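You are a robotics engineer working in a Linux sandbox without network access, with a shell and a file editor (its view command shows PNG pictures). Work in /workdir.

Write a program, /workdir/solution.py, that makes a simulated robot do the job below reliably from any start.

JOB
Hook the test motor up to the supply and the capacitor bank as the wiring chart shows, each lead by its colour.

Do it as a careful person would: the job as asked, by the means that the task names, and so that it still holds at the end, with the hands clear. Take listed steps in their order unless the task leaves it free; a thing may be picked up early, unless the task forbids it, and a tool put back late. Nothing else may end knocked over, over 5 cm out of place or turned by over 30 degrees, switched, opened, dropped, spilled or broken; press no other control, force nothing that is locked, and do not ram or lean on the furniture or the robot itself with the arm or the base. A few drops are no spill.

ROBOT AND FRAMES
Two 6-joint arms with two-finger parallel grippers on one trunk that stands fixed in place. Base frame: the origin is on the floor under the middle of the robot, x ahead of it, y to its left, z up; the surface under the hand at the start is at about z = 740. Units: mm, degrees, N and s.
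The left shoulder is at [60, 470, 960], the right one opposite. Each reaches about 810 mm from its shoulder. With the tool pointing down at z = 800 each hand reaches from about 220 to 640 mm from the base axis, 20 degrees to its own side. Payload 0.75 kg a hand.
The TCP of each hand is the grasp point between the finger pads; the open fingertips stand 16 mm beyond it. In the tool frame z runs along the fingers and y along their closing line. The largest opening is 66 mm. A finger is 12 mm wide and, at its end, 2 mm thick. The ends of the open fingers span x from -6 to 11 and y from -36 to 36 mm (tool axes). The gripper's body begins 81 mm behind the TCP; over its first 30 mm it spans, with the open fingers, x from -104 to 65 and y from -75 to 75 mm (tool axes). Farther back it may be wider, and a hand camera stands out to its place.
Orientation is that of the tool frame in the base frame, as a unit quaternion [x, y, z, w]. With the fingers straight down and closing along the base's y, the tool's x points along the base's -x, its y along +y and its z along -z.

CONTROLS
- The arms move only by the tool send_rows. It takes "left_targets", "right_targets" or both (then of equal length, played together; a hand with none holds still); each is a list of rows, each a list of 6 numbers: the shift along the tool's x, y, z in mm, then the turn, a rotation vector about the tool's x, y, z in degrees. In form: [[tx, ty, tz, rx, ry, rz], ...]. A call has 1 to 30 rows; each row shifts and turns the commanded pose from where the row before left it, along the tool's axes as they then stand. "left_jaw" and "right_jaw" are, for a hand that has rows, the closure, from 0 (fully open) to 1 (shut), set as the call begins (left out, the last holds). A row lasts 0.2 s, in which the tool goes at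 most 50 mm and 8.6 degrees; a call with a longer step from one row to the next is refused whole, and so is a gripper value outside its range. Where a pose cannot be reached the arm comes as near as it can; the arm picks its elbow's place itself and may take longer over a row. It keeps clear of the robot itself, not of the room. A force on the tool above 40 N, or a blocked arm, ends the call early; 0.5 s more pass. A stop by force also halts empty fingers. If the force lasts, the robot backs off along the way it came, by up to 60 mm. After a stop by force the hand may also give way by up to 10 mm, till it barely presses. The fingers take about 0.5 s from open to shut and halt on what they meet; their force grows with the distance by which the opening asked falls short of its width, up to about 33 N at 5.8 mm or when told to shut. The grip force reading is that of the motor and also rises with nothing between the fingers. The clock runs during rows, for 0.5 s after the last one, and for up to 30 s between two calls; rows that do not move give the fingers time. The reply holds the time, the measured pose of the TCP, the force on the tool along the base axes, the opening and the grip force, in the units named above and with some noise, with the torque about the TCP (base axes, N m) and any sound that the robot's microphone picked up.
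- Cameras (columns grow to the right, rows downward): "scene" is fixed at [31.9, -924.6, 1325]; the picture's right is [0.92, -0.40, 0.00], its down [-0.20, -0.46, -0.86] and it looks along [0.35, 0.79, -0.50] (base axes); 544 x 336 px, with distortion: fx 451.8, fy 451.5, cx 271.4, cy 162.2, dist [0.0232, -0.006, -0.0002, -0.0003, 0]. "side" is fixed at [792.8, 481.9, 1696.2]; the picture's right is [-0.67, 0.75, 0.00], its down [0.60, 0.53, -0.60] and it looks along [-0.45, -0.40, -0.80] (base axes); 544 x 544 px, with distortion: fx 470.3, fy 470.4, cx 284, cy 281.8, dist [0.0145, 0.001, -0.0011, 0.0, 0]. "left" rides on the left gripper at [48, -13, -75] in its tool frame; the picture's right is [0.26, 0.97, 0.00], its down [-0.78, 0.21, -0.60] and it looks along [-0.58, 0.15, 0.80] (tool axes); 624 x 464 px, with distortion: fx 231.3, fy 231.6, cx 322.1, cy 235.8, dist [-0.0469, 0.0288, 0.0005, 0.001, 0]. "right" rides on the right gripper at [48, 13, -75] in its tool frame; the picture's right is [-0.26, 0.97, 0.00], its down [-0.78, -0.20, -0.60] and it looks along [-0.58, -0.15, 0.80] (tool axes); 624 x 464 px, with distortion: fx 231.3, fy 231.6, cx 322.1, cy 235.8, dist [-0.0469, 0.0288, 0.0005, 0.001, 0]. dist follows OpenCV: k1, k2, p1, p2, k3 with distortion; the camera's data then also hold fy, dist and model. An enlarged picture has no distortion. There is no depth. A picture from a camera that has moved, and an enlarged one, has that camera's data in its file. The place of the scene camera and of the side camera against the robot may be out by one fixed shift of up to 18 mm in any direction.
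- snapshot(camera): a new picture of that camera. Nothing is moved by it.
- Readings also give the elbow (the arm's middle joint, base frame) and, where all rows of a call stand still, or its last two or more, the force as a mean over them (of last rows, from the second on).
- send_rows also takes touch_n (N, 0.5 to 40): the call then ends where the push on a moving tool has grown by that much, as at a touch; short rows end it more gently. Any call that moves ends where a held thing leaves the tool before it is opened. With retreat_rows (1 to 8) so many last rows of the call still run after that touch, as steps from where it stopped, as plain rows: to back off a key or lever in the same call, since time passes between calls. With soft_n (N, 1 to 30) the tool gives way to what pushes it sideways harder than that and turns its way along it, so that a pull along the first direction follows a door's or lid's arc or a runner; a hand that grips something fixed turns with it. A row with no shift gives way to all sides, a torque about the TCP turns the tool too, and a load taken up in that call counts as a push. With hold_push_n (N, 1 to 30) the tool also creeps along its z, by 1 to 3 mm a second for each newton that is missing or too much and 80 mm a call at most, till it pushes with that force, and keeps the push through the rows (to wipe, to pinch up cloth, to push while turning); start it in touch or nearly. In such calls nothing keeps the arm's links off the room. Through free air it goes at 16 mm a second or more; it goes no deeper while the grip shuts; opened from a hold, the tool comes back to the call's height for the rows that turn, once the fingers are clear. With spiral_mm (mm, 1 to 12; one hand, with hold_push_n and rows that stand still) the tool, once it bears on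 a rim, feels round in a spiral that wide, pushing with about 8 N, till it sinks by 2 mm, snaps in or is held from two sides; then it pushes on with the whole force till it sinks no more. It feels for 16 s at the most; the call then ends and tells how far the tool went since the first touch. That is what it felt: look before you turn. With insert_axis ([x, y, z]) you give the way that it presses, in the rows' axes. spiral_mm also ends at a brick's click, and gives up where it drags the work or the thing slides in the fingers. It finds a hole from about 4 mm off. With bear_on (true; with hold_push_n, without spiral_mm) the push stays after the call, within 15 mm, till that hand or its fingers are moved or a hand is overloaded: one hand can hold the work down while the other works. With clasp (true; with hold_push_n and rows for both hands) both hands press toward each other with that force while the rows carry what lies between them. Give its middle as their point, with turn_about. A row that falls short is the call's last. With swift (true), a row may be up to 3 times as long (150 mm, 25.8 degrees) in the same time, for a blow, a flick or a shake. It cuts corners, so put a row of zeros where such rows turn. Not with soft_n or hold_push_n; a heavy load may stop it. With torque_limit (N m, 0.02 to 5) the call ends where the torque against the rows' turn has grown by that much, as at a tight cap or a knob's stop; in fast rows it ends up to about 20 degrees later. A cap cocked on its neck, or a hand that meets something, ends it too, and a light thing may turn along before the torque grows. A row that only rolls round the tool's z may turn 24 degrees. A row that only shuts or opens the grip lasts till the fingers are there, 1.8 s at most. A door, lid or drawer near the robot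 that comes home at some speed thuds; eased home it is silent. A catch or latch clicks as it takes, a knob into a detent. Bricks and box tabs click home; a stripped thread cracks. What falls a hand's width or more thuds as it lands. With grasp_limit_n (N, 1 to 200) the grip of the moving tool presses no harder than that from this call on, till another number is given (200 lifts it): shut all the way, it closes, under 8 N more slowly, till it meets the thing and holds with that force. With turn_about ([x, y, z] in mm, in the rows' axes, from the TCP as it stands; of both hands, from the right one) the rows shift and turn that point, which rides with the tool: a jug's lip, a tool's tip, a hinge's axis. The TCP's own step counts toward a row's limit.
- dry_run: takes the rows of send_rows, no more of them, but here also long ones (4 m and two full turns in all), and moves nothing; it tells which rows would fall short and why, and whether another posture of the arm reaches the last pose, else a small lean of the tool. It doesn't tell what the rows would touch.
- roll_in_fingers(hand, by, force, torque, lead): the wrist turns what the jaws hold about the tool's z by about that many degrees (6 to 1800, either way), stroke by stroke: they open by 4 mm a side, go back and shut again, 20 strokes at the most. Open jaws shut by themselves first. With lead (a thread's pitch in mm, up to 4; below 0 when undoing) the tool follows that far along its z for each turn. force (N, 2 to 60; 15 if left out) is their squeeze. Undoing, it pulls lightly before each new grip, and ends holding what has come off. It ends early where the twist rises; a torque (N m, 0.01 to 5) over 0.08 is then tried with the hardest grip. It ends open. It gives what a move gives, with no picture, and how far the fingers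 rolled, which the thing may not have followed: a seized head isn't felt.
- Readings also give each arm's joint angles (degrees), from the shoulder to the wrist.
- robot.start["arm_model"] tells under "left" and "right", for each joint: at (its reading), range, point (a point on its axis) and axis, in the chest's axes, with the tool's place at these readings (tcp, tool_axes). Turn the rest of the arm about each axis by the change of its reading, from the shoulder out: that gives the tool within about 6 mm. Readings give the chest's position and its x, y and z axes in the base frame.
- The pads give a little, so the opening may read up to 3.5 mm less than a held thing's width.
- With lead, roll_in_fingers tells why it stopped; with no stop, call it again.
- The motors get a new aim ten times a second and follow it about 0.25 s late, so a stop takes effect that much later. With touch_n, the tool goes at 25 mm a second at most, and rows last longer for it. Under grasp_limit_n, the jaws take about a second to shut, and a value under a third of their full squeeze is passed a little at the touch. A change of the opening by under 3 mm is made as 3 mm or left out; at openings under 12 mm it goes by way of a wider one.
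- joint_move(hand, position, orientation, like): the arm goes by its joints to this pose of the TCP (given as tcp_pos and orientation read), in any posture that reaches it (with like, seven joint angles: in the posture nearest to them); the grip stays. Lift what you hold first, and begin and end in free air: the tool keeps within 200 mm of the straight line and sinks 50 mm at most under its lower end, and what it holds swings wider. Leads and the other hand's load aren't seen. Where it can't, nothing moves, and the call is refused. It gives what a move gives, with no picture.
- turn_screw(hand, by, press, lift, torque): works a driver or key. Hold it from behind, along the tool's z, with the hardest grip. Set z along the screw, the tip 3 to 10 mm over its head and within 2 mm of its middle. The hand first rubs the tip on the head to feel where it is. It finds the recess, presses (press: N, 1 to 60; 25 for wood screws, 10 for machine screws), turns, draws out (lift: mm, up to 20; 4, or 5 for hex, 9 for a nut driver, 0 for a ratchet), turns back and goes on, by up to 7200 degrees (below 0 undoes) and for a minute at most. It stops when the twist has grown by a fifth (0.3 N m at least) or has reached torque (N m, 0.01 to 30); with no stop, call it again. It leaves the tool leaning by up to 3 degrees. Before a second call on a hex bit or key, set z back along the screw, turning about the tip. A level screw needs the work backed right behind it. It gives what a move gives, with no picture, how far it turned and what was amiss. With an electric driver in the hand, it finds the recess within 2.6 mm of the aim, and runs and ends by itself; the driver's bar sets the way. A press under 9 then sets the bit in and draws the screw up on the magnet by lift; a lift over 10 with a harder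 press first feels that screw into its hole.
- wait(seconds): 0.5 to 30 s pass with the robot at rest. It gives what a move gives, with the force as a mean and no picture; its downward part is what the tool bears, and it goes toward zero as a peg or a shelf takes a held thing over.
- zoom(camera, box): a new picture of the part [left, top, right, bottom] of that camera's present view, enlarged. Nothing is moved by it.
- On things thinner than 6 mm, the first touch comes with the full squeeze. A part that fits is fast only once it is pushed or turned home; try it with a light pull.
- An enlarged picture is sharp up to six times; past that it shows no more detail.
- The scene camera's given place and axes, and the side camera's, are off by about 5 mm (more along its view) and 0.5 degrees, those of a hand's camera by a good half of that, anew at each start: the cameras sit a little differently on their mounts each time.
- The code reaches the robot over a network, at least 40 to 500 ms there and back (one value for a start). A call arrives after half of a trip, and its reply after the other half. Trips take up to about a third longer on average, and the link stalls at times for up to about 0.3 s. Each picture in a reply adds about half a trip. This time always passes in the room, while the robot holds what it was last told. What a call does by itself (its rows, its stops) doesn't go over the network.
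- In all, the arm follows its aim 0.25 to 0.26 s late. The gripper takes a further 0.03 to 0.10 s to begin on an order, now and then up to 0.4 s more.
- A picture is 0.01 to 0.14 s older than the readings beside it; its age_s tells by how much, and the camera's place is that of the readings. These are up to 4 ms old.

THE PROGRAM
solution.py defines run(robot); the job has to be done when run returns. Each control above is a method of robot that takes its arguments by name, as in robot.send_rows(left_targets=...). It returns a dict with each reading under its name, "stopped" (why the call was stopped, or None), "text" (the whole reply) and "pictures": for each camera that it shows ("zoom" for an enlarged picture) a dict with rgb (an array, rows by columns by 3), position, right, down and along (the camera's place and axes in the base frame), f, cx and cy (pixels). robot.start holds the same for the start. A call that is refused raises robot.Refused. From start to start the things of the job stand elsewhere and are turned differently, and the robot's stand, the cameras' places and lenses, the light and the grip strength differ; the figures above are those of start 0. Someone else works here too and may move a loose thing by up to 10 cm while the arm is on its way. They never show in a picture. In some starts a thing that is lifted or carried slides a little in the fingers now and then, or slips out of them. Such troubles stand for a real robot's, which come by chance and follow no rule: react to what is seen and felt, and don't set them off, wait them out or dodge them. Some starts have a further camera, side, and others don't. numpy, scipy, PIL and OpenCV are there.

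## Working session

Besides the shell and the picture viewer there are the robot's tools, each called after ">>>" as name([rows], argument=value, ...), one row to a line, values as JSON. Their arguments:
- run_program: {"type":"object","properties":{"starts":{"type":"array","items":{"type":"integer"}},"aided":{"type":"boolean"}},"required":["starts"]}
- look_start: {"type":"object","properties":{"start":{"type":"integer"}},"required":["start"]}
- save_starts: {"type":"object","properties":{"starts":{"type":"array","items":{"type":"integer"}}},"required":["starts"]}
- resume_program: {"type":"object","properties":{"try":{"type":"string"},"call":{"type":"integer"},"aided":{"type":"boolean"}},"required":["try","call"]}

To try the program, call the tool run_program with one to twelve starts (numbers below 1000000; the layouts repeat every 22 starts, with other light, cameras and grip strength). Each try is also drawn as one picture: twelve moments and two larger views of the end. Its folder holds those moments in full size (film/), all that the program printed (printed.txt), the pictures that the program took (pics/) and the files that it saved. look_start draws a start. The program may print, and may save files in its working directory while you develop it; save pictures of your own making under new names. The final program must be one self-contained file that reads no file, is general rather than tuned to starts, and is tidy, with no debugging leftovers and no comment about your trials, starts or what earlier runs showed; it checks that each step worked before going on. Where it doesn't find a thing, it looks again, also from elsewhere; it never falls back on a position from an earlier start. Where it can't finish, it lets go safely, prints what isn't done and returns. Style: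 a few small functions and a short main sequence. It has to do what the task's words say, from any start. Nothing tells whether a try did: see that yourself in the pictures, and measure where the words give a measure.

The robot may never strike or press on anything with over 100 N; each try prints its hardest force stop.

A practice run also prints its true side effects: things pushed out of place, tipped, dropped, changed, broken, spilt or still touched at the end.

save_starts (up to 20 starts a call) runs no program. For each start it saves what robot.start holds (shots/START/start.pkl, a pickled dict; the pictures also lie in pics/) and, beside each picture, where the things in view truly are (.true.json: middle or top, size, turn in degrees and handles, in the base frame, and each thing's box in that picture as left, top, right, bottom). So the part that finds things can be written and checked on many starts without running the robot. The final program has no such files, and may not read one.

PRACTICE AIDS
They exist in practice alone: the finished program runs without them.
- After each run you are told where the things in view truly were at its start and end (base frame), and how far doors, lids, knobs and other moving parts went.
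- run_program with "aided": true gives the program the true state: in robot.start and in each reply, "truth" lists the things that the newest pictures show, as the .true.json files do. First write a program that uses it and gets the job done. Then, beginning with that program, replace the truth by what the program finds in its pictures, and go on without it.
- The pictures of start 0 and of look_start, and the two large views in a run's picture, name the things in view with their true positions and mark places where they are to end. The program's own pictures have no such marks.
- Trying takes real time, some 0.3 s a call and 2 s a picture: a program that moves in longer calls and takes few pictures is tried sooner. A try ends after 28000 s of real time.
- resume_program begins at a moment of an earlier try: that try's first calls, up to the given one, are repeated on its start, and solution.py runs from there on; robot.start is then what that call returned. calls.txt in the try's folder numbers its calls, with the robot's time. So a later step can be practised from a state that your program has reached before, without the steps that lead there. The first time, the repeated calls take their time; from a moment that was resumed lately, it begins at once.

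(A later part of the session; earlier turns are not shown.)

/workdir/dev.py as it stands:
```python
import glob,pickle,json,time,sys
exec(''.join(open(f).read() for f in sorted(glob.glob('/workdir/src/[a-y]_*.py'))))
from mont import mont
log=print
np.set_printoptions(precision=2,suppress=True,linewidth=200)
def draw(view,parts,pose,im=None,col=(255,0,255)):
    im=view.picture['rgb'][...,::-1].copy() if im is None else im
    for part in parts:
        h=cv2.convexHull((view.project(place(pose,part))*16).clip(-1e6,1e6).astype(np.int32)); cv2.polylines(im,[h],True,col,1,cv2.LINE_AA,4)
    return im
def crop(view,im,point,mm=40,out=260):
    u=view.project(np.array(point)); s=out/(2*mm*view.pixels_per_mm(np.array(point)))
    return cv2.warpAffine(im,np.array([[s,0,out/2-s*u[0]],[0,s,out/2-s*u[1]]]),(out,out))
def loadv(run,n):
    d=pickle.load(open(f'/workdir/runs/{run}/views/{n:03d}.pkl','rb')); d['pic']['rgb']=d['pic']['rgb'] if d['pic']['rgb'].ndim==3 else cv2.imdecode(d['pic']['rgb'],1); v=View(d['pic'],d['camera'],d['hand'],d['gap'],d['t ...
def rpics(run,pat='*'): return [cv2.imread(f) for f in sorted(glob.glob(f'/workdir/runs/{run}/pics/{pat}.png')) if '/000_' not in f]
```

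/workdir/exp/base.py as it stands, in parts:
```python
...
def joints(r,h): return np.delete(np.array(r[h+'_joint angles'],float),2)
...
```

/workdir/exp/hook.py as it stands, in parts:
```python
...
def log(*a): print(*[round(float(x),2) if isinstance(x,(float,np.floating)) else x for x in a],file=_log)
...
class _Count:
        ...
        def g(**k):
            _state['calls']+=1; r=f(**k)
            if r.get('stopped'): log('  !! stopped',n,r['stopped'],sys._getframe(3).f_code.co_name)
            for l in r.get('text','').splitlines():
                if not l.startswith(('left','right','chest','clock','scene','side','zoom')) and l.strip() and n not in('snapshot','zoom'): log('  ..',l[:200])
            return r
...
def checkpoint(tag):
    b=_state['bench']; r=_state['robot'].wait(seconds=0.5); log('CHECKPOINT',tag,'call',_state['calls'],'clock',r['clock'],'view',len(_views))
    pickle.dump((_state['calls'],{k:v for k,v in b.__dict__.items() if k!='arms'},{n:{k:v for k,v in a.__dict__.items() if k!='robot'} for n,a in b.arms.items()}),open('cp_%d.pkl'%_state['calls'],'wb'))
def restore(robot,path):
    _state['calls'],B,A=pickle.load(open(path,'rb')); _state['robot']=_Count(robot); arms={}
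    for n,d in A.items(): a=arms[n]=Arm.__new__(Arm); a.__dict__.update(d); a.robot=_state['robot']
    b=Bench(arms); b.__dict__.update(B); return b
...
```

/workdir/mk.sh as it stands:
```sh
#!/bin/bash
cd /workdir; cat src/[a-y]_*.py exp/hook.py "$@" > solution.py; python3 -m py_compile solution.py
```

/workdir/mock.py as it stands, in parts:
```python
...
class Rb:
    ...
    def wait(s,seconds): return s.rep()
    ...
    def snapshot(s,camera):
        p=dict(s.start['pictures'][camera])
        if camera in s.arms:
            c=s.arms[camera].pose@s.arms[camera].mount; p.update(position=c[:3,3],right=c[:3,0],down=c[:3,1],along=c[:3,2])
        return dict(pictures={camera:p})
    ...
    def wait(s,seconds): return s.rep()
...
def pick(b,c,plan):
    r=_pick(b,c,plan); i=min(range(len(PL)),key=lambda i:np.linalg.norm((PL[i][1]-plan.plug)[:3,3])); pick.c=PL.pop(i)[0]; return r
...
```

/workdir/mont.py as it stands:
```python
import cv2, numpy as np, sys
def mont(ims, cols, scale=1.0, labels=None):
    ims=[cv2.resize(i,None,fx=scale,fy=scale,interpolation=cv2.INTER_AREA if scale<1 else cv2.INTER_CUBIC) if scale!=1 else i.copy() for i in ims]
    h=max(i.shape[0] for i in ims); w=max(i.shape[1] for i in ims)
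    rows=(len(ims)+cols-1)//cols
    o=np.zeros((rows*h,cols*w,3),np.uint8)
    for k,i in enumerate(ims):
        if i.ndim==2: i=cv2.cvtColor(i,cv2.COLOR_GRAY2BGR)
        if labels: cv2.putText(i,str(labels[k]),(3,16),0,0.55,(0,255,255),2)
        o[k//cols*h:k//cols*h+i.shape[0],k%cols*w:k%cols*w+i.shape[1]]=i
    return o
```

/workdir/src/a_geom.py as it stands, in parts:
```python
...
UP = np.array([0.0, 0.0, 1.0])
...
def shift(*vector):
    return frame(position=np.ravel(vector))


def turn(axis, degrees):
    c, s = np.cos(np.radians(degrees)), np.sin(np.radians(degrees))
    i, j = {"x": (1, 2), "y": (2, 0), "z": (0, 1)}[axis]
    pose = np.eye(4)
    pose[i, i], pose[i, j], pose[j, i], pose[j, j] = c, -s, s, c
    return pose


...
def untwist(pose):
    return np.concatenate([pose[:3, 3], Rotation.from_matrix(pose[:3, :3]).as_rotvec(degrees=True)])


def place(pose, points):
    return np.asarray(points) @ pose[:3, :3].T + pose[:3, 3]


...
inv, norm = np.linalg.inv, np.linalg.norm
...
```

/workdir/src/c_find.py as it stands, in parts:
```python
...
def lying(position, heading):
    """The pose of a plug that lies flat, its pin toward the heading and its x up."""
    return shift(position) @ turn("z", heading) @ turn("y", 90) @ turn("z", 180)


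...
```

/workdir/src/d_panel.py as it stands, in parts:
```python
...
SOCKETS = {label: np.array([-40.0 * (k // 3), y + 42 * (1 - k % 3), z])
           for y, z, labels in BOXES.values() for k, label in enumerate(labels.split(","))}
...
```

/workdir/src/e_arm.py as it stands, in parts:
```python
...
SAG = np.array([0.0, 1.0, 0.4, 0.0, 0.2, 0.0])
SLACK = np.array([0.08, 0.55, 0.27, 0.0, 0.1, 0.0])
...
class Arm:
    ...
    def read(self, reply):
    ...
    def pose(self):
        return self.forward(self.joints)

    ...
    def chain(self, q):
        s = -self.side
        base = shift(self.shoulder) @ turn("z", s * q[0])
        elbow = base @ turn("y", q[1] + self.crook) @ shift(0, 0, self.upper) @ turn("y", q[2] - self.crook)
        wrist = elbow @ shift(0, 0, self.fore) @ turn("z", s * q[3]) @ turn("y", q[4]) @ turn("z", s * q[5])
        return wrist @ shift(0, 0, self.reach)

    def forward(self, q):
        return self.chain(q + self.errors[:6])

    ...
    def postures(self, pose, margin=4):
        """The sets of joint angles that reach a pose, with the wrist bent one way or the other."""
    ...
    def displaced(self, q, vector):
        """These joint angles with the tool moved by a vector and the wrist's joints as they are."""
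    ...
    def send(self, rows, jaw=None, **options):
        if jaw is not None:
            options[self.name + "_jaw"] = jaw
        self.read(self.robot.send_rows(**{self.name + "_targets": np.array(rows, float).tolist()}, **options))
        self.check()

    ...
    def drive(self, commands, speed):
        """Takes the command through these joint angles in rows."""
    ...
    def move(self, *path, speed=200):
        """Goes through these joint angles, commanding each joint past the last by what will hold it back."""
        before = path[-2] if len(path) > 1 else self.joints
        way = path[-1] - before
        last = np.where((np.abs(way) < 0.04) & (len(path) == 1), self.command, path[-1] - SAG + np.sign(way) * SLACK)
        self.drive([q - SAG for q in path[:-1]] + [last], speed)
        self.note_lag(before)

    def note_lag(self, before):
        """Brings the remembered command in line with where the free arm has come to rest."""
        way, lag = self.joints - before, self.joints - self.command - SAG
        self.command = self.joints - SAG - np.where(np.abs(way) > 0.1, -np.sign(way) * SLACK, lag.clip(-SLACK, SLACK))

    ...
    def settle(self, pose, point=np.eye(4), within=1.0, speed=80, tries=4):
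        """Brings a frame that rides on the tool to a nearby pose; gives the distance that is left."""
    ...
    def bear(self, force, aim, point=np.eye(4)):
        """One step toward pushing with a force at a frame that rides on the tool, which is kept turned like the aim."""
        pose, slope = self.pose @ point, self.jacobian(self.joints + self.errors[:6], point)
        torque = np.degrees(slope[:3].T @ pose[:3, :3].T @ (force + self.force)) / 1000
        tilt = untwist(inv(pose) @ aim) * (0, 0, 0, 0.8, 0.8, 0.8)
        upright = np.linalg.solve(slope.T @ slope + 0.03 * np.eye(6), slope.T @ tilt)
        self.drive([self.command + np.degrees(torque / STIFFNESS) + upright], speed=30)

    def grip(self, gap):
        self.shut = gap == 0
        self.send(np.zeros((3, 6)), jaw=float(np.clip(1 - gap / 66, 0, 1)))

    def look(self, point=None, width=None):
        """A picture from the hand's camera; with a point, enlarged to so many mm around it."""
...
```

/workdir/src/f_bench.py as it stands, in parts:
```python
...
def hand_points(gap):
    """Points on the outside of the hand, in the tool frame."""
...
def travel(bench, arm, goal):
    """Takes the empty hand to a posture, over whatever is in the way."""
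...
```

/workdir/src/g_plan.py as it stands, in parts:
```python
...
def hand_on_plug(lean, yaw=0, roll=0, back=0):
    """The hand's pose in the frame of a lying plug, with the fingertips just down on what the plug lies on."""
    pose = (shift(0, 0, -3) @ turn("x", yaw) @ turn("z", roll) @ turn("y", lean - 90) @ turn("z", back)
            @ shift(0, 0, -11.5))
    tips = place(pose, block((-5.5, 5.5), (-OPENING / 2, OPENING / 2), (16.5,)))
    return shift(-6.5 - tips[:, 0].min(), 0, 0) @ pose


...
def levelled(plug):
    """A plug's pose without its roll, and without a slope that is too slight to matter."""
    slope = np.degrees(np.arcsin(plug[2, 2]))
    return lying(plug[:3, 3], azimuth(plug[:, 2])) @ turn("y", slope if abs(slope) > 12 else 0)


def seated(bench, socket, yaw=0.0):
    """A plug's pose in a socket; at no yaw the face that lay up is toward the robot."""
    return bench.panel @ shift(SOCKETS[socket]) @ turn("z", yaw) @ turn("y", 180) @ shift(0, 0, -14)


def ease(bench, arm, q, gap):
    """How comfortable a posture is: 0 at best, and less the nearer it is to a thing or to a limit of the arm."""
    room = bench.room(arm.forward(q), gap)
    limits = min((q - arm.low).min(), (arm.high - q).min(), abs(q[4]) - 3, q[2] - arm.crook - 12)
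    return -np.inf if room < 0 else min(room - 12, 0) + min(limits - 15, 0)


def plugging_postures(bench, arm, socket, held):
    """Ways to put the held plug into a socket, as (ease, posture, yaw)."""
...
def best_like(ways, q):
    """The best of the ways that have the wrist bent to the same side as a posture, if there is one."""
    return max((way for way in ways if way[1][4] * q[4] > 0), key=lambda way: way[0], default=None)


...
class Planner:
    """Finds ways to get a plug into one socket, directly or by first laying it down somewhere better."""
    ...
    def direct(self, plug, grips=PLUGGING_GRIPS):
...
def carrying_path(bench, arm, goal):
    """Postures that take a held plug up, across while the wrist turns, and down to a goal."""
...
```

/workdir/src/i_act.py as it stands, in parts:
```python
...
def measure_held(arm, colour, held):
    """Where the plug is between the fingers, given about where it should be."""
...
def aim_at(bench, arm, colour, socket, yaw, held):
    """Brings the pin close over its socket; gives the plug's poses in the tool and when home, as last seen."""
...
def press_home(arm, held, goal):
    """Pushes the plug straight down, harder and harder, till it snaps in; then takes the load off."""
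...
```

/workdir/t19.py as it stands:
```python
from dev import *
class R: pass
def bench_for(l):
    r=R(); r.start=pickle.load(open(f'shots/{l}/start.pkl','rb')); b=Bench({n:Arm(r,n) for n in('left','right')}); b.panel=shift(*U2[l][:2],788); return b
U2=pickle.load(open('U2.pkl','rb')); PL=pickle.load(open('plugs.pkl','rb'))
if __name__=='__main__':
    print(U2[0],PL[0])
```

```bash
cd /workdir; cp -r src src_016
cat > exp/e8.py <<'E'
def glide(arm,path,speed=150):
    cs=[arm.command]+[q-SAG for q in path]
    fine=np.vstack([np.linspace(a,b,8,endpoint=False) for a,b in zip(cs,cs[1:])]+[cs[-1]])
    steps=np.array([untwist(inv(arm.chain(a))@arm.chain(b)) for a,b in zip(fine,fine[1:])])
    cost=np.r_[0,np.cumsum(np.max([norm(steps[:,:3],axis=1)/speed*5,norm(steps[:,3:],axis=1)/7.5,np.abs(np.diff(fine,axis=0)).max(1)/12],axis=0)+1e-6)]
    calls=int(cost[-1]//23)+1; n=int(cost[-1]/calls)+1
    prof=np.r_[0,np.cumsum(np.convolve(np.ones(n)/n,np.ones(6)/6))]
    for k in range(calls):
        at=(k+prof)*cost[-1]/calls
        P=[arm.chain(q) for q in np.array([np.interp(at,cost,c) for c in fine.T]).T]
        arm.send(np.vstack([[untwist(inv(a)@b) for a,b in zip(P,P[1:])],np.zeros((2,6))]))
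    arm.command=cs[-1]
def tr(arm,word):
    return [(t.get('name'),np.round(t.get('middle',t.get('top')),1).tolist()) for t in arm.last.get('truth',[]) if word in t.get('name','')]
def run(robot):
    bench=restore(robot,'/workdir/runs/016_start22/cp_49.pkl'); L,R=bench.arms['left'],bench.arms['right']
    plug=levelled(bench.panel@lying((43,368,-41.5),-8))
    plans=[p for p in Planner(bench,'230 V','U1').direct(plug) if p.posture[3]+p.posture[5]<-40 and p.arm is L]
    plan=max(plans,key=lambda p:p.score); log(plan.grip,plan.posture,plan.score)
    held=pick(bench,'red',plan)
    M=place(bench.panel,(-115,0,130)); h=-45 if plan.posture[4]>0 else -90
    q=[q for q in L.postures(shift(M+460*UP)@turn('z',h+180)@inv(held)) if q[4]*plan.posture[4]>0][0]; log('present',q)
    a=L.pose[:3,3]; b=L.forward(q)[:3,3]; s=L.joints
    path=[L.displaced(s+(q-s)*k,np.r_[a[:2]+k*np.array([-60,0]),a[2]+k*(b[2]-a[2])]-L.forward(s+(q-s)*k)[:3,3]) for k in np.linspace(0,1,6)[1:]]
    B=shift(M)@turn('z',h+90 if h==-45 else 90)@turn('y',180); g=hand_on_plug(35)
    qs=R.postures(B@g@shift(0,0,-70)); log(qs); R.grip(40); travel(bench,R,max(qs,key=lambda q:q[4]))
    def cam(tag):
        cv2.imwrite('over/%s.jpg'%tag,R.robot.snapshot(camera='side')['pictures']['side']['rgb'][...,::-1])
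    os.makedirs('over',exist_ok=True)
    glide(L,path,200); cam('a'); glide(L,[q],200)
    log('A',(L.pose@held)[:3,3],'M',M)
    for k in range(16):
        r=R.robot.snapshot(camera='right'); p=r['pictures']['right']
        log(r.get('clock'),[(t.get('name'),np.round(t.get('middle',0),1).tolist(),t.get('turn')) for t in r.get('truth',[]) if 'red' in t.get('name','') and 'plug' in t.get('name','')])
        if k>7: R.robot.wait(seconds=1.0)
    cam('b'); R.look(); R.look(M,140)
    checkpoint('dangling'); pickle.dump((held,M,B),open('extra.pkl','wb'))
E
./mk.sh exp/e8.py; python3 -c "
import json,glob; print(json.load(open(sorted(glob.glob('shots/0/pics/*true.json'))[0]))[:2] if 0 else open(sorted(glob.glob('shots/0/pics/*true.json'))[0]).read()[:700])"; grep -n "" runs/016_start22/calls.txt | sed -n 47,51p
```

```text
{"time_s": 0.0, "things": [{"name": "red test lead", "centre": [278.0, 359.0, 745.0], "corners": [[375.0, 320.0, 746.0], [383.0, 366.0, 747.0], [192.0, 385.0, 743.0], [190.0, 353.0, 746.0]], "top_z": 747.0, "box": [404, 29, 509, 175]}, {"name": "red test plug", "centre": [412.0, 359.0, 747.0], "size": [13.0, 13.0, 42.0], "yaw": -103.0, "tilt": 90, "foot_top_z": [740.0, 753.0], "box": [408, 173, 428, 198]}, {"name": "red test plug", "centre": [404.0, 315.0, 746.0], "size": [13.0, 13.0, 42.0], "yaw": -98.0, "tilt": 90, "foot_top_z": [740.0, 753.0], "box": [389, 163, 407, 189]}, {"name": "blue test lead", "centre": [292.0, 400.0, 744.0], "corners": [[235.0, 333.0, 742.0], [397.0, 440.0, 747.0],
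47:47 97.6 s snapshot
48:48 102.5 s send_rows
49:49 103.7 s wait
50:50 107.2 s send_rows
51:51 107.4 s snapshot
```

>>> resume_program(try="016_start22", call=49, aided=true)

```text
start 22: the program ran to its end; ended at 162 s after 46 calls; force stops 0; side effects: mt red lead b is still touched; picture: runs/018_start22/film.png
truly, at the start (base frame, mm): red test lead middle [278.0, 359.0, 745.0]; red test plug middle [412.0, 359.0, 747.0], turned -103.0 degrees; red test plug middle [404.0, 315.0, 746.0], turned -98.0 degrees; blue test lead middle [292.0, 400.0, 744.0]; blue test plug middle [383.0, 487.0, 746.0], turned -65.0 degrees; blue test plug middle [423.0, 453.0, 746.0], turned -62.0 degrees; green test lead middle [340.0, 243.0, 743.0]; green test plug middle [472.0, 218.0, 746.0], turned -111.0 degrees; green test plug middle [456.0, 176.0, 746.0], turned -111.0 degrees; white test lead middle [422.0, -354.0, 744.0]; white test plug middle [546.0, -297.0, 746.0], turned -74.0 degrees; white test plug middle [551.0, -339.0, 746.0], turned -80.0 degrees; black test lead middle [455.0, -414.0, 744.0]; black test plug middle [586.0, -439.0, 746.0], turned -110.0 degrees; black test plug middle [571.0, -482.0, 746.0], turned -111.0 degrees; yellow test lead middle [341.0, -353.0, 745.0]
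truly, at the end (base frame, mm): red test lead middle [235.0, -53.0, 1148.0]; red test plug middle [244.0, -43.0, 912.0], turned 45.0 degrees; red test plug middle [238.0, -48.0, 1385.0], turned -134.0 degrees; blue test lead middle [313.0, 123.0, 805.0]; blue test plug middle [365.0, 226.0, 756.0], turned 162.0 degrees; blue test plug middle [349.0, 228.0, 754.0], turned 152.0 degrees; green test lead middle [334.0, 219.0, 743.0]; green test plug middle [471.0, 218.0, 746.0], turned -91.0 degrees; green test plug middle [456.0, 176.0, 746.0], turned -106.0 degrees; white test lead middle [422.0, -354.0, 744.0]; white test plug middle [546.0, -297.0, 746.0], turned -74.0 degrees; white test plug middle [551.0, -339.0, 746.0], turned -80.0 degrees; black test lead middle [455.0, -414.0, 744.0]; black test plug middle [586.0, -439.0, 746.0], turned -110.0 degrees; black test plug middle [571.0, -482.0, 746.0], turned -111.0 degrees; yellow test lead middle [341.0, -353.0, 745.0]
```

```bash
cd /workdir; cat runs/018_start22/log.txt | cut -c1-200; ls runs/018_start22/film runs/018_start22/pics | head -50
```

```text
(35, 0, 0, 0) [  32.7   23.   143.1 -140.9   19.8  -14.2] -14.55
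    lying red [0] [389.1 319.8 746.5] -8.21 tilt -0.53 score 1.4 [1.  0.7 0.8] 1.0 0.0
  hover 0 [-1.3  1.8  0.2 -0.3 -0.5 -1.3]
    lying red [1] [388.8 319.8 746.4] -8.31 tilt -0.8 score 1.4 [1.  0.8 0.8] 1.0 0.0
  hover 1 [-1.5  1.8 -0.1 -0.4 -0.8 -1.4]
  down [-1.1  0.4  1.6 -0.2  0.5 -0.7] -1.95 [-18.6   6.6  28.7]
  held 2 [ 1.   0.4 -2.2  1.1 -0.5 -1.5] [0.6 0.6 0.8] 11.9
present [  83.1    7.7   81.  -136.8   46.4  -55.7]
[array([ 89. ,  -6.9, 135. , -83.8,  32.7, 108.4]), array([ 89. ,  -6.9, 135. ,  96.2, -36.6, -71.6])]
A [ 235.   -45.2 1378.3] M [231.7 -46.7 919.4]
None [('red test plug', 0, None), ('red test plug', 0, None)]
None [('red test plug', 0, None), ('red test plug', 0, None)]
None [('red test plug', 0, None), ('red test plug', 0, None)]
None [('red test plug', 0, None), ('red test plug', 0, None)]
None [('red test plug', 0, None), ('red test plug', 0, None)]
None [('red test plug', 0, None), ('red test plug', 0, None)]
None [('red test plug', 0, None), ('red test plug', 0, None)]
None [('red test plug', 0, None), ('red test plug', 0, None)]
None [('red test plug', 0, None), ('red test plug', 0, None)]
None [('red test plug', 0, None), ('red test plug', 0, None)]
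None [('red test plug', 0, None), ('red test plug', 0, None)]
None [('red test plug', 0, None), ('red test plug', 0, None)]
None [('red test plug', 0, None), ('red test plug', 0, None)]
None [('red test plug', 0, None), ('red test plug', 0, None)]
None [('red test plug', 0, None), ('red test plug', 0, None)]
None [('red test plug', 0, None), ('red test plug', 0, None)]
CHECKPOINT dangling call 95 clock 162.0 view 5
runs/018_start22/film:
00_0s.png
01_10s.png
02_24s.png
03_39s.png
04_54s.png
05_70s.png
06_92s.png
07_104s.png
08_116s.png
09_132s.png
10_150s.png
11_162s.png

runs/018_start22/pics:
070_zoom.json
070_zoom.png
073_zoom.json
073_zoom.png
081_zoom.json
081_zoom.png
086_side.json
086_side.png
089_right.json
089_right.png
090_right.json
090_right.png
091_right.json
091_right.png
092_right.json
092_right.png
093_right.json
093_right.png
094_right.json
094_right.png
095_right.json
095_right.png
096_right.json
096_right.png
097_right.json
097_right.png
099_right.json
099_right.png
101_right.json
101_right.png
104_right.json
104_right.png
106_right.json
106_right.png
108_right.json
```

View /workdir/runs/018_start22/film.png

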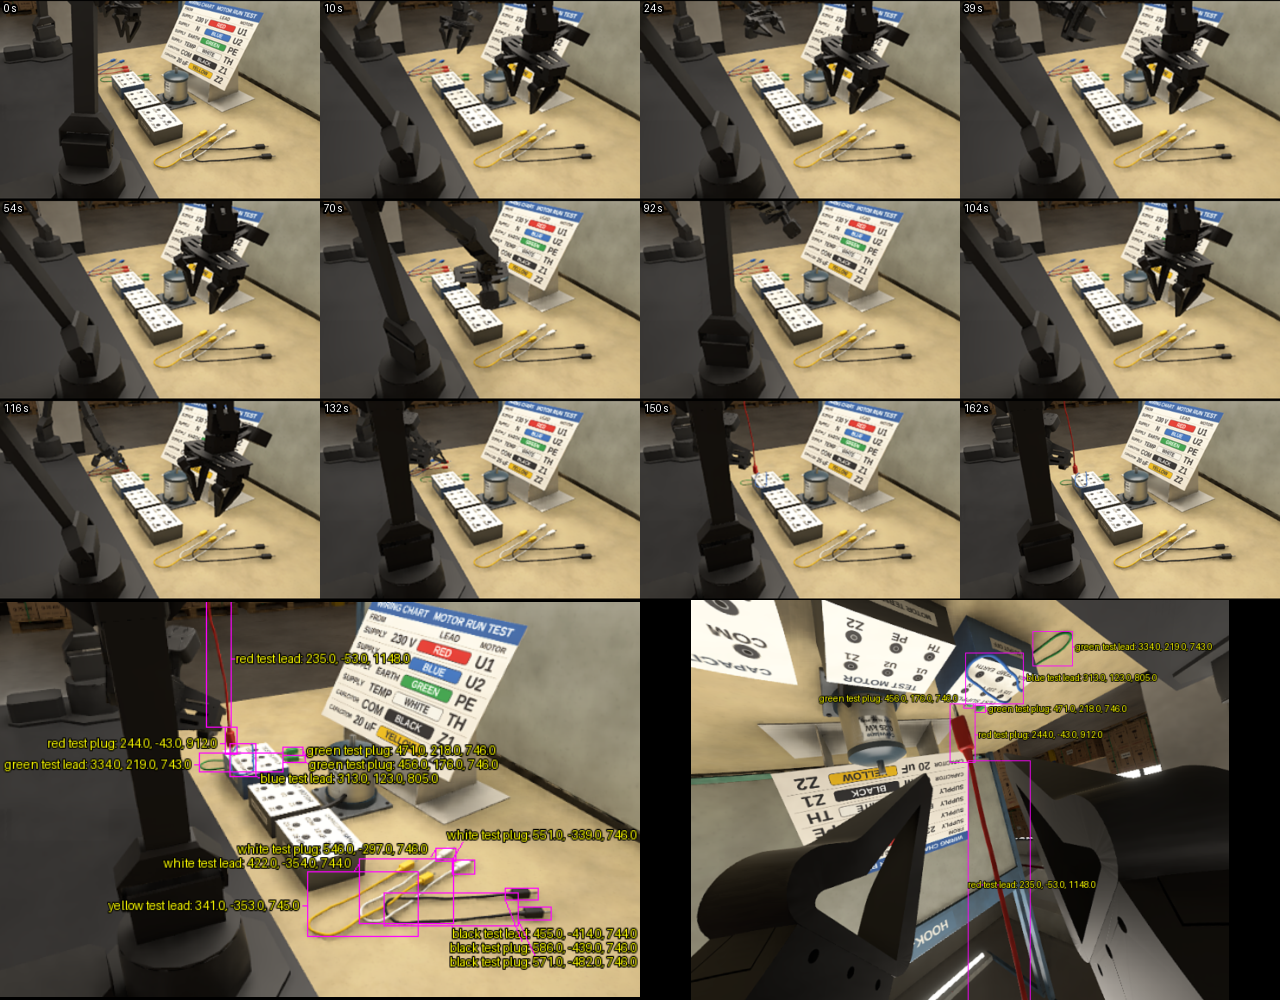

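```bash
cd /workdir; cat > t30.py <<'E'
from dev import *
run='018_start22'
fs=sorted(glob.glob(f'runs/{run}/pics/*_right.json'))
ims=[]
for f in fs:
    j=json.load(open(f)); im=cv2.imread(f[:-5]+'.png'); r=im[...,2].astype(int)-im[...,1]
    m=((r>30)&(im[...,2]>1.8*im[...,1].astype(int))).astype(np.uint8); m[200:]=0; m[:,:270]=0; m=cv2.erode(m,np.ones((7,7))); ys,xs=np.nonzero(m)
    print(f[-14:],j.get('time_s'),j.get('age_s'),round(xs.mean(),1),round(ys.mean(),1),len(xs)); ims.append(im[80:240,250:380])
a=[cv2.imread(f) for f in sorted(glob.glob(f'runs/{run}/pics/*_side.png'))]
cv2.imwrite('v/a.png',np.vstack([np.hstack(a[-2:]),cv2.resize(np.hstack(ims[:9]),(1088,149))]))
E
python3 t30.py; tail -34 runs/018_start22/calls.txt | tr '\n' ';'
```

```text
089_right.json None 0.034 346.4 175.7 146
090_right.json None 0.057 342.2 172.1 161
091_right.json None 0.047 337.9 169.1 183
092_right.json None 0.036 334.1 165.7 201
093_right.json None 0.026 331.0 164.3 233
094_right.json None 0.039 328.4 162.8 248
095_right.json None 0.028 325.8 161.1 266
096_right.json None 0.051 323.9 160.0 278
097_right.json None 0.041 321.8 158.7 291
099_right.json None 0.027 314.9 155.6 353
101_right.json None 0.028 314.8 156.0 356
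104_right.json None 0.038 314.9 156.3 351
106_right.json None 0.048 314.4 156.6 362
108_right.json None 0.035 314.5 156.8 362
110_right.json None 0.046 314.5 156.9 361
113_right.json None 0.056 314.5 157.1 359
116_right.json None 0.033 314.6 157.3 361
62 125.2 s zoom;63 127.0 s send_rows;64 132.3 s send_rows;65 137.4 s send_rows;66 137.6 s snapshot;67 141.8 s send_rows;68 141.9 s snapshot;69 142.2 s snapshot;70 142.5 s snapshot;71 142.8 s snapshot;72 143.1 s snapshot;73 143.4 s snapshot;74 143.7 s snapshot;75 144.0 s snapshot;76 144.3 s snapshot;77 146.1 s wait;78 146.2 s snapshot;79 148.0 s wait;80 148.2 s snapshot;81 150.0 s wait;82 150.2 s snapshot;83 152.0 s wait;84 152.2 s snapshot;85 154.0 s wait;86 154.2 s snapshot;87 156.0 s wait;88 156.2 s snapshot;89 157.9 s wait;90 158.1 s snapshot;91 159.9 s wait;92 160.1 s snapshot;93 160.4 s snapshot;94 160.7 s zoom;95 162.0 s wait;
```

View /workdir/v/a.png

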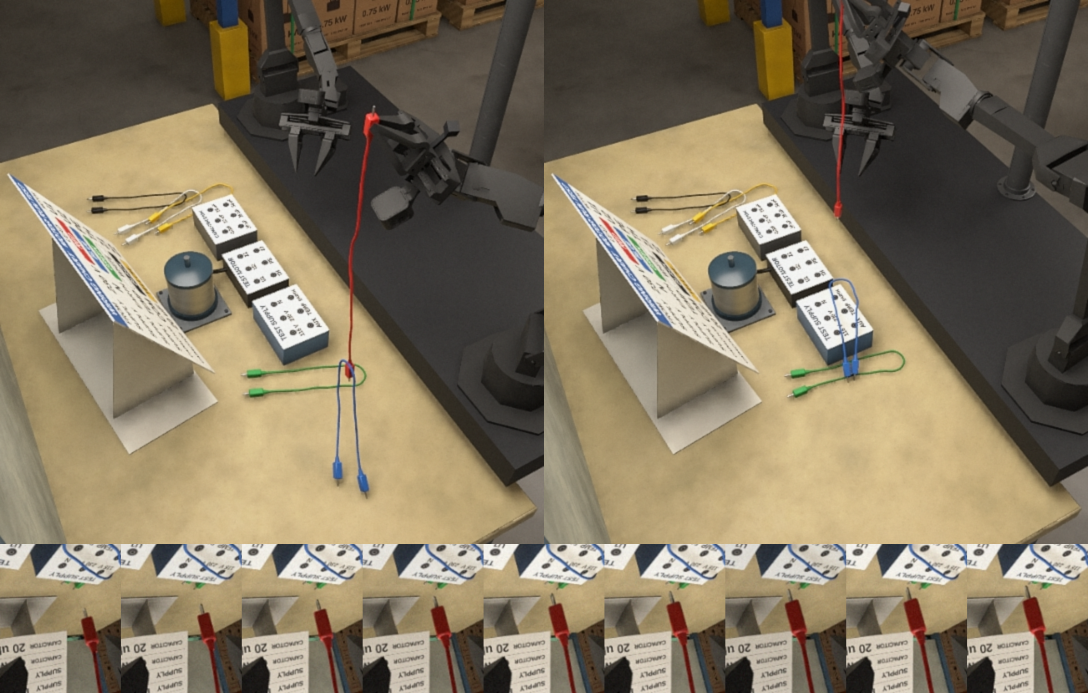

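```bash
cd /workdir
cat > exp/e9.py <<'E'
def where(arm,held,goal): return (inv(goal@shift(0,0,14))@arm.pose@held@shift(0,0,28))[:3,3]
def back_off(arm,held,goal):
    arm.command=arm.joints-SAG
    arm.drive([arm.displaced(arm.joints,14*UP)-SAG],speed=40); arm.note_lag(arm.joints+np.array([0,1,1,0,0,0]))
def sweep(arm,held,goal,depth=4.5,step=1.0):
    tip=held@shift(0,0,28); mouth=goal@shift(0,0,14)
    out=np.r_[(mouth[:3,3]-arm.shoulder)[:2],0]; far=norm(out); out/=far; along=np.cross(UP,out)*-arm.side
    at=lambda: np.array([out,along,-UP])@((arm.pose@tip-mouth)[:3,3])
    arm.settle(shift(-5*out+6*UP)@mouth,tip,within=2,speed=40,tries=2)
    q=arm.joints; way=arm.displaced(q,out)-q; slack=np.sign(way)*SLACK*(0,1,1,0,0,0)
    def shifted(c,v): return c+arm.displaced(arm.joints,v[0]*out+v[1]*along-v[2]*UP)-arm.joints
    c=np.r_[(q-SAG+slack)[:3],arm.command[3:]]
    arm.drive([shifted(c,np.array([-3,0,-2])-at())],speed=30); log('   start',at(),arm.force)
    arm.drive([shifted(arm.command,np.array([-2.7,0,depth])-at())],speed=30); log('   down',at(),arm.force)
    lead=3
    for k,r in enumerate(np.arange(-2.7,3.1,step)):
        if at()[2]>1.8: return True
        side=(-1)**k; lag=np.radians(arm.command[0]-arm.joints[0])*far
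        if k: lead=np.clip(abs(lag),1.5,9)
        arm.drive([shifted(arm.command,(np.clip(r-at()[0],0,2*step),side*(3+lead)-at()[1]-lag,0))],speed=16); log('   sweep',r,at(),'lead',lead,arm.force)
    return at()[2]>1.8
def run(robot):
    bench=restore(robot,'/workdir/runs/016_start22/cp_49.pkl'); arm=bench.arms['left']
    plug=levelled(bench.panel@lying((43,368,-41.5),-8))
    plan=max(Planner(bench,'230 V','U1').direct(plug),key=lambda p:p.score)
    held=pick(bench,'red',plan); socket='230 V'
    _,q,yaw=best_like(plugging_postures(bench,arm,socket,held),arm.joints)
    arm.move(*carrying_path(bench,arm,arm.displaced(q,55*UP)),speed=150)
    held,goal=aim_at(bench,arm,'red',socket,yaw,held); tip=held@shift(0,0,28); goal=goal@shift(-.7,.45,0)
    checkpoint('aimed'); pickle.dump((held,goal,yaw),open('extra.pkl','wb'))
    for off,mm in (((2,0),5),((0,2),5),((-2,-1.5),10),((2.5,2),10)):
        arm.settle(goal@shift(*off,12),tip,within=.8,speed=30); log('spiral',off,mm,where(arm,held,goal)); t=arm.reply['clock']
        try:
            arm.send(np.zeros((3,6)),hold_push_n=9,spiral_mm=mm,insert_axis=(arm.pose[:3,:3].T@-UP).tolist())
        except Setback as s: log(s)
        log('  ->',where(arm,held,goal),arm.force,arm.reply['clock']-t,arm.heard); back_off(arm,held,goal)
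    for off,depth in (((0,0),4.5),((1.5,0),4.5),((0,1.5),3),((-1.5,-1.5),3),((.5,.5),6)):
        log('sweep',off,depth); ok=sweep(arm,held,goal@shift(*off,0),depth); log('  ->',ok,where(arm,held,goal)); back_off(arm,held,goal)
    log('held now',untwist(inv(held)@measure_held(arm,'red',held)))
    if sweep(arm,held,goal) and press_home(arm,held,goal):
        aim=arm.pose@held
        for f in (5,9,13,17,21,25,29,33):
            arm.bear(f*UP,aim,held); log('pull',f,where(arm,held,goal),arm.force,arm.heard)
            if where(arm,held,goal)[2]<3: break
E
./mk.sh exp/e9.py
```

```text
(no output)
```

>>> resume_program(try="016_start22", call=49)

```text
start 22: the program ran to its end; ended at 311 s after 109 calls; force stops 0; side effects: mt red lead b is still touched; picture: runs/019_start22/film.png
truly, at the start (base frame, mm): red test lead middle [278.0, 359.0, 745.0]; red test plug middle [412.0, 359.0, 747.0], turned -103.0 degrees; red test plug middle [404.0, 315.0, 746.0], turned -98.0 degrees; blue test lead middle [292.0, 400.0, 744.0]; blue test plug middle [383.0, 487.0, 746.0], turned -65.0 degrees; blue test plug middle [423.0, 453.0, 746.0], turned -62.0 degrees; green test lead middle [340.0, 243.0, 743.0]; green test plug middle [472.0, 218.0, 746.0], turned -111.0 degrees; green test plug middle [456.0, 176.0, 746.0], turned -111.0 degrees; white test lead middle [422.0, -354.0, 744.0]; white test plug middle [546.0, -297.0, 746.0], turned -74.0 degrees; white test plug middle [551.0, -339.0, 746.0], turned -80.0 degrees; black test lead middle [455.0, -414.0, 744.0]; black test plug middle [586.0, -439.0, 746.0], turned -110.0 degrees; black test plug middle [571.0, -482.0, 746.0], turned -111.0 degrees; yellow test lead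 middle [341.0, -353.0, 745.0]
truly, at the end (base frame, mm): red test lead middle [344.0, 227.0, 792.0]; red test plug middle [431.0, 393.0, 746.0], turned -49.0 degrees; red test plug middle [355.0, 99.0, 833.0], turned 86.0 degrees; blue test lead middle [339.0, 353.0, 745.0]; blue test plug middle [379.0, 486.0, 746.0], turned -30.0 degrees; blue test plug middle [422.0, 454.0, 746.0], turned -33.0 degrees; green test lead middle [340.0, 243.0, 743.0]; green test plug middle [472.0, 218.0, 746.0], turned -111.0 degrees; green test plug middle [456.0, 176.0, 746.0], turned -111.0 degrees; white test lead middle [422.0, -354.0, 744.0]; white test plug middle [546.0, -297.0, 746.0], turned -74.0 degrees; white test plug middle [551.0, -339.0, 746.0], turned -80.0 degrees; black test lead middle [455.0, -414.0, 744.0]; black test plug middle [586.0, -439.0, 746.0], turned -110.0 degrees; black test plug middle [571.0, -482.0, 746.0], turned -111.0 degrees; yellow test lead middle [341.0, -353.0, 745.0]
```

```bash
cd /workdir; sed -n '/CHECKPOINT/,$p' runs/019_start22/log.txt | cut -c1-260
```

```text
CHECKPOINT aimed call 72 clock 140.8 view 7
spiral (2, 0) 5 [ 2.   0.1 -1.8]
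  !! stopped send_rows stopped in row 3 (left hand): it sank and bears again, or is held from two sides; the commanded pose is now the measured one <module>
  .. the left tool went since the first touch: [-1.0, 0.2, -9.3]
  .. heard: snap
  .. stopped in row 3 (left hand): it sank and bears again, or is held from two sides; the commanded pose is now the measured one
stopped in row 3 (left hand): it sank and bears again, or is held from two sides; the commanded pose is now the measured one
  -> [ 0.3 -0.6 12.8] [ 0.7 -0.7  9.7] 14.6 heard: snap
  .. heard: pop
spiral (0, 2) 5 [-0.1  2.6 -1.2]
  !! stopped send_rows stopped in row 3 (left hand): it sank and bears again, or is held from two sides; the commanded pose is now the measured one <module>
  .. the left tool went since the first touch: [-1.0, 0.4, -8.3]
  .. stopped in row 3 (left hand): it sank and bears again, or is held from two sides; the commanded pose is now the measured one
stopped in row 3 (left hand): it sank and bears again, or is held from two sides; the commanded pose is now the measured one
  -> [-0.2 -1.   8.5] [-2.2  2.5  8.7] 7.8 heard: snapheard: pop
spiral (-2, -1.5) 10 [-1.6 -1.1 -1.2]
  !! stopped send_rows stopped in row 3 (left hand): it sank and bears again, or is held from two sides; the commanded pose is now the measured one <module>
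  .. the left tool went since the first touch: [-1.6, 0.2, -8.8]
  .. stopped in row 3 (left hand): it sank and bears again, or is held from two sides; the commanded pose is now the measured one
stopped in row 3 (left hand): it sank and bears again, or is held from two sides; the commanded pose is now the measured one
  -> [-0.4 -1.2  8.5] [-3.2  1.9  9.5] 6.2 heard: snapheard: pop
spiral (2.5, 2) 10 [ 2.6  1.7 -1.6]
  !! stopped send_rows stopped in row 3 (left hand): it sank and bears again, or is held from two sides; the commanded pose is now the measured one <module>
  .. the left tool went since the first touch: [2.5, -2.3, -9.1]
  .. stopped in row 3 (left hand): it sank and bears again, or is held from two sides; the commanded pose is now the measured one
stopped in row 3 (left hand): it sank and bears again, or is held from two sides; the commanded pose is now the measured one
  -> [-0.7 -1.   8.4] [-2.5  1.2  9.8] 9.1 heard: snapheard: pop
sweep (0, 0) 4.5
   start [-2.8  0.4 -2.6] [-1.1  4.6  2.2]
   down [0.1 0.7 0.7] [-1.9  4.2  7.4]
   sweep -2.7 [0.4 0.8 0.7] lead 3 [2.  1.1 4.5]
   sweep -1.7 [0.9 0.  1.5] lead 5.4 [-0.6 -1.   3.2]
   sweep -0.7 [1.1 0.6 1.6] lead 7.4 [2.6 2.  3.6]
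   sweep 0.3 [ 0.9 -0.2  2.4] lead 9.0 [-3.4  1.3  4.6]
  -> True [-0.7 -0.6  2.4]
sweep (1.5, 0) 4.5
   start [-1.7  1.6 -6.1] [-1.6  4.4  1.9]
   down [-1.8  1.  -0.3] [-5.8  8.2 12. ]
   sweep -2.7 [-1.   1.1 -0.5] lead 3 [-2.9  7.2 10.8]
   sweep -1.7 [-1.1  0.9 -0.4] lead 3.5 [-6.2  5.8 12.2]
   sweep -0.7 [-0.1  1.1 -0.5] lead 7.4 [-0.5  8.6 10.9]
   sweep 0.3 [ 1.8 -1.4  1.8] lead 9.0 [-2.7  1.5  4.8]
   sweep 1.3 [ 2.1 -0.9  2.6] lead 8.07 [2.9 3.1 3.7]
  -> True [-0.5 -1.1  2.6]
sweep (0, 1.5) 3
   start [-1.3  0.9 -4.3] [-1.8  4.1  2.4]
   down [-1.7  0.4 -0.4] [-3.   4.3  5.9]
   sweep -2.7 [-1.6  0.5 -0.4] lead 3 [-0.7  4.9  6.2]
   sweep -1.7 [-0.7 -2.7 -0.5] lead 4.98 [-3.5  2.6  5.2]
   sweep -0.7 [ 0.4  2.9 -0.7] lead 5.22 [0.4 2.2 4.5]
   sweep 0.3 [ 1.4 -0.4  0.1] lead 5.32 [-2.1 -0.5  4.3]
   sweep 1.3 [1.  2.  0.1] lead 6.57 [1.4 1.2 3.3]
   sweep 2.3 [ 1.9 -0.3  0.8] lead 6.71 [-4.8  2.5  4.9]
  -> False [-1.4  0.2  0.8]
sweep (-1.5, -1.5) 3
   start [-1.3  1.3 -5.2] [-0.8  4.8  1.9]
   down [-1.1  0.1  1.3] [-0.1  3.2  3.5]
   sweep -2.7 [-0.9  0.5  1.5] lead 3 [2.5 2.6 2.7]
   sweep -1.7 [-1.1  0.1  2. ] lead 4.65 [-1.7 -0.8  2.2]
  -> True [-0.7 -0.7  2. ]
sweep (0.5, 0.5) 6
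   start [-2.2  1.2 -3.6] [-1.9  4.1  2. ]
   down [-1.4  1.1 -0.2] [-5.9  7.8 13.7]
   sweep -2.7 [-1.1  1.  -0.5] lead 3 [-3.3  6.9 11.9]
   sweep -1.7 [ 1.6 -0.1  1.8] lead 4.36 [-0.1 -0.2  4.6]
  -> True [-0.6 -0.7  1.8]
  held 7 [ 0.1  0.  -0.4 -1.5 -0.6  0.6] [0.8 0.6 0.9] 11.9
held now [ 0.1  0.  -0.4 -1.5 -0.6  0.6]
   start [-2.3  1.8 -4.8] [-2.   4.5  2.2]
   down [0.1 0.7 0.5] [-2.5  4.   8.2]
   sweep -2.7 [0.4 0.7 0.6] lead 3 [1.6 2.2 6.7]
   sweep -1.7 [ 1.  -0.2  1.5] lead 5.4 [-0.7 -0.4  4.6]
   sweep -0.7 [1.1 0.2 2.1] lead 6.94 [3.7 1.6 2.9]
  press 10 [-0.5 -0.6  3.8 -0.3  0.2  0.1] [ 2.1 -1.7  6.9] 
  press 17 [-0.3 -0.7  7.8 -0.5  0.3  0.1] [ 2.7 -5.2 11.8] 
  .. heard: snap
  press 23 [ 0.4 -0.4 13.7 -1.   0.9  0.6] [ 3.3 -4.2 16.4] heard: snap
  unload [-0.  -0.4 13.3 -0.6  0.2  0.3] [ 0.3 -0.1 -0.5]
pull 5 [ 0.1 -0.4 13.3] [-0.6  0.9 -5.7] heard: snap
pull 9 [ 0.  -0.4 13.2] [-0.  -0.3 -7.9] heard: snap
pull 13 [-0.2 -0.4 12.1] [ -1.5   2.3 -10.1] heard: snap
pull 17 [-0.2 -0.4 11.6] [ -2.3  -1.3 -13.5] heard: snap
pull 21 [-0.4 -1.   9.1] [ -2.4   3.3 -17.3] heard: snap
  .. heard: pop
pull 25 [ -4.5 -17.2 -17.6] [ 0.2  0.2 -4.1] heard: snapheard: pop
```

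```bash
cd /workdir
grep -h "stopped in" runs/016*/log.txt | sed 's/row [0-9]*//' | sort | uniq -c | sort -rn | head -8 | cut -c1-330; grep -h "^  \.\. " runs/016*/log.txt | sed 's/[0-9.]\+/N/g' | cut -c1-150 | sort | uniq -c | sort -rn | head -12
cat > t31.py <<'E'
from t19 import *
log=lambda *a:None
def platform_room(pose):
    p=place(pose,hand_points(12)); return np.maximum(p[:,0]-172,p[:,2]-832).min()
CH={"red": ("230 V", "U1"), "blue": ("N", "U2"), "black": ("Z1","COM"),"white": ("TEMP", "TH"), "green": ("EARTH", "PE"), "yellow": ("Z2","20 uF")}
def best(b,arm,s,lean=35):
    held=inv(hand_on_plug(lean)); out=[]
    for yaw in range(-70,71,10):
        for q in arm.postures(seated(b,s,yaw)@inv(held)):
            p=arm.forward(q); e=ease(b,arm,q,24); pr=platform_room(shift(-45*UP)@p)
            if pr>8: out.append((round(e-abs(yaw)/16+min(pr-15,0)),yaw))
    return max(out,default=(-99,0))
for l in range(22):
    b=bench_for(l); res=[]
    for order in (["red","blue","black","white","green","yellow"],["black","blue","red","yellow","green","white"]):
        b.filled={}; r=[]
        for c in order:
            for n,s in sorted(zip(('left','right'),CH[c]),key=lambda x:abs(SOCKETS[x[1]][1])):
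                try: r.append((s,*best(b,b.arms[n],s)))
                except OverflowError: r.append((s,-99,0))
                b.filled[s]=0
        res.append(sorted(r,key=lambda x:x[1])[:3])
    print(l,U2[l][:2],res)
E
sed -i 's/if pr>8: out/if pr>8 and e>-99: out/' t31.py; python3 t31.py
```

```text
     13   .. stopped in  (right hand): the force on the tool passed its limit at 40 N (the readings are from after the stop); the commanded pose is now the measured one
     11  setback stopped in  (right hand): the force on the tool passed its limit at 40 N (the readings are from after the stop); the commanded pose is now the measured one
     10   !! stopped send_rows stopped in  (right hand): the force on the tool passed its limit at 40 N (the readings are from after the stop); the commanded pose is now the measured one move
      2   !! stopped send_rows stopped in  (right hand): the force on the tool passed its limit at 40 N (the readings are from after the stop); the commanded pose is now the measured one touch_down
      1  setback stopped in  (right hand): the force on the tool passed its limit at 42 N (the readings are from after the stop); the commanded pose is now the measured one
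      1  setback stopped in  (left hand): the force on the tool passed its limit at 40 N (the readings are from after the stop); the commanded pose is now the measured one
      1  setback in recovery stopped in  (right hand): the force on the tool passed its limit at 44 N (the readings are from after the stop); the commanded pose is now the measured one
      1  setback in recovery stopped in  (right hand): the force on the tool passed its limit at 40 N (the readings are from after the stop); the commanded pose is now the measured one
   1637   N stops so far: N, the hardest at N N
     20   N heard: snap
     15   N stopped in row N (right hand): the force on the tool passed its limit at N N (the readings are from after the stop); the commanded pose is now the
      1   N stopped in row N (left hand): the force on the tool passed its limit at N N (the readings are from after the stop); the commanded pose is now the 
0 [337.5  -36.49] [[('PE', -99, 0), ('EARTH', -99, 0), ('Z2', -99, 0)], [('PE', -99, 0), ('TH', -99, 0), ('U2', -15, -40)]]
1 [382.6 -60.8] [[('Z2', -18, -30), ('Z1', -7, -20), ('TH', -2, 40)], [('TH', -11, -30), ('PE', -4, -40), ('Z1', -2, -20)]]
2 [393.15  60.08] [[('U1', -2, 20), ('TH', -2, 40), ('PE', -2, 40)], [('TH', -9, 20), ('U1', -8, 20), ('U2', -4, 10)]]
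3 [ 391.92 -106.39] [[('Z1', -18, -30), ('Z2', -15, -30), ('TH', -2, 40)], [('Z1', -12, -40), ('Z2', -2, -40), ('PE', -2, -30)]]
4 [512.74 -57.81] [[('Z1', -20, -30), ('Z2', -14, -20), ('U1', 0, 0)], [('Z1', -15, -30), ('Z2', -5, -30), ('COM', 0, 0)]]
5 [439.44 -32.32] [[('Z1', -7, -20), ('Z2', -5, -10), ('U1', 0, 0)], [('Z1', -1, -20), ('Z2', -1, -20), ('COM', 0, 0)]]
6 [455.03  99.16] [[('U1', -17, 70), ('U2', -7, 20), ('TH', -5, 40)], [('U1', -22, 30), ('TH', -18, 30), ('U2', -12, 20)]]
7 [441.05  -2.07] [[('Z1', -4, 0), ('U1', -1, 20), ('Z2', -1, 0)], [('U1', -3, 0), ('Z1', -1, -10), ('Z2', -1, 0)]]
8 [445.76 102.29] [[('U1', -16, 40), ('U2', -6, 20), ('TH', -5, 40)], [('U1', -22, 30), ('TH', -18, 30), ('U2', -12, 20)]]
9 [353.78  66.72] [[('Z2', -15, -60), ('TH', -9, 50), ('PE', -9, 50)], [('PE', -99, 0), ('TH', -21, 60), ('U1', -9, 20)]]
10 [402.97  17.09] [[('U1', -1, 20), ('TH', -1, 20), ('230 V', 0, 0)], [('U1', -4, 10), ('TH', -2, 0), ('Z1', 0, 0)]]
11 [414.02  48.51] [[('U1', -1, 20), ('U2', -1, 20), ('TH', -1, 20)], [('U1', -7, 20), ('TH', -7, 20), ('U2', -3, 0)]]
12 [462.47  73.73] [[('U1', -11, 20), ('U2', -2, 20), ('TH', -2, 40)], [('U1', -17, 30), ('TH', -13, 30), ('U2', -8, 20)]]
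13 [496.55  40.71] [[('U1', -7, 20), ('TH', -2, 30), ('U2', -1, 20)], [('U1', -13, 20), ('TH', -9, 20), ('U2', -7, 20)]]
14 [515.24  -0.13] [[('Z1', -8, -20), ('Z2', -5, -10), ('U1', -2, 20)], [('U1', -8, 20), ('TH', -5, 10), ('Z1', -2, -20)]]
15 [457.1   21.75] [[('U1', -1, 20), ('U2', -1, 20), ('Z1', -1, 0)], [('U1', -7, 20), ('TH', -5, 10), ('Z1', -1, 0)]]
16 [388.6  -59.36] [[('Z2', -12, -30), ('Z1', -8, -20), ('TH', -2, 40)], [('TH', -6, 0), ('Z1', -2, -20), ('Z2', -2, -30)]]
17 [504.31  46.64] [[('U1', -10, 20), ('TH', -2, 30), ('U2', -1, 20)], [('U1', -16, 30), ('TH', -11, 20), ('U2', -7, 20)]]
18 [394.63 -60.12] [[('Z1', -8, -20), ('Z2', -8, -20), ('U1', 0, 0)], [('Z1', -2, -20), ('Z2', -2, -20), ('COM', 0, 0)]]
19 [441.66 -34.03] [[('Z1', -7, -20), ('Z2', -6, -10), ('U1', 0, 0)], [('Z1', -1, -20), ('Z2', -1, -20), ('COM', 0, 0)]]
20 [433.5  -9.8] [[('Z1', -4, -10), ('Z2', -2, 0), ('U1', -1, 20)], [('Z1', -1, -10), ('U1', -1, 0), ('Z2', -1, -10)]]
21 [391.33  63.7 ] [[('U1', -3, 20), ('Z2', -3, 0), ('TH', -2, 40)], [('TH', -11, 20), ('U1', -9, 20), ('PE', -6, 0)]]
```

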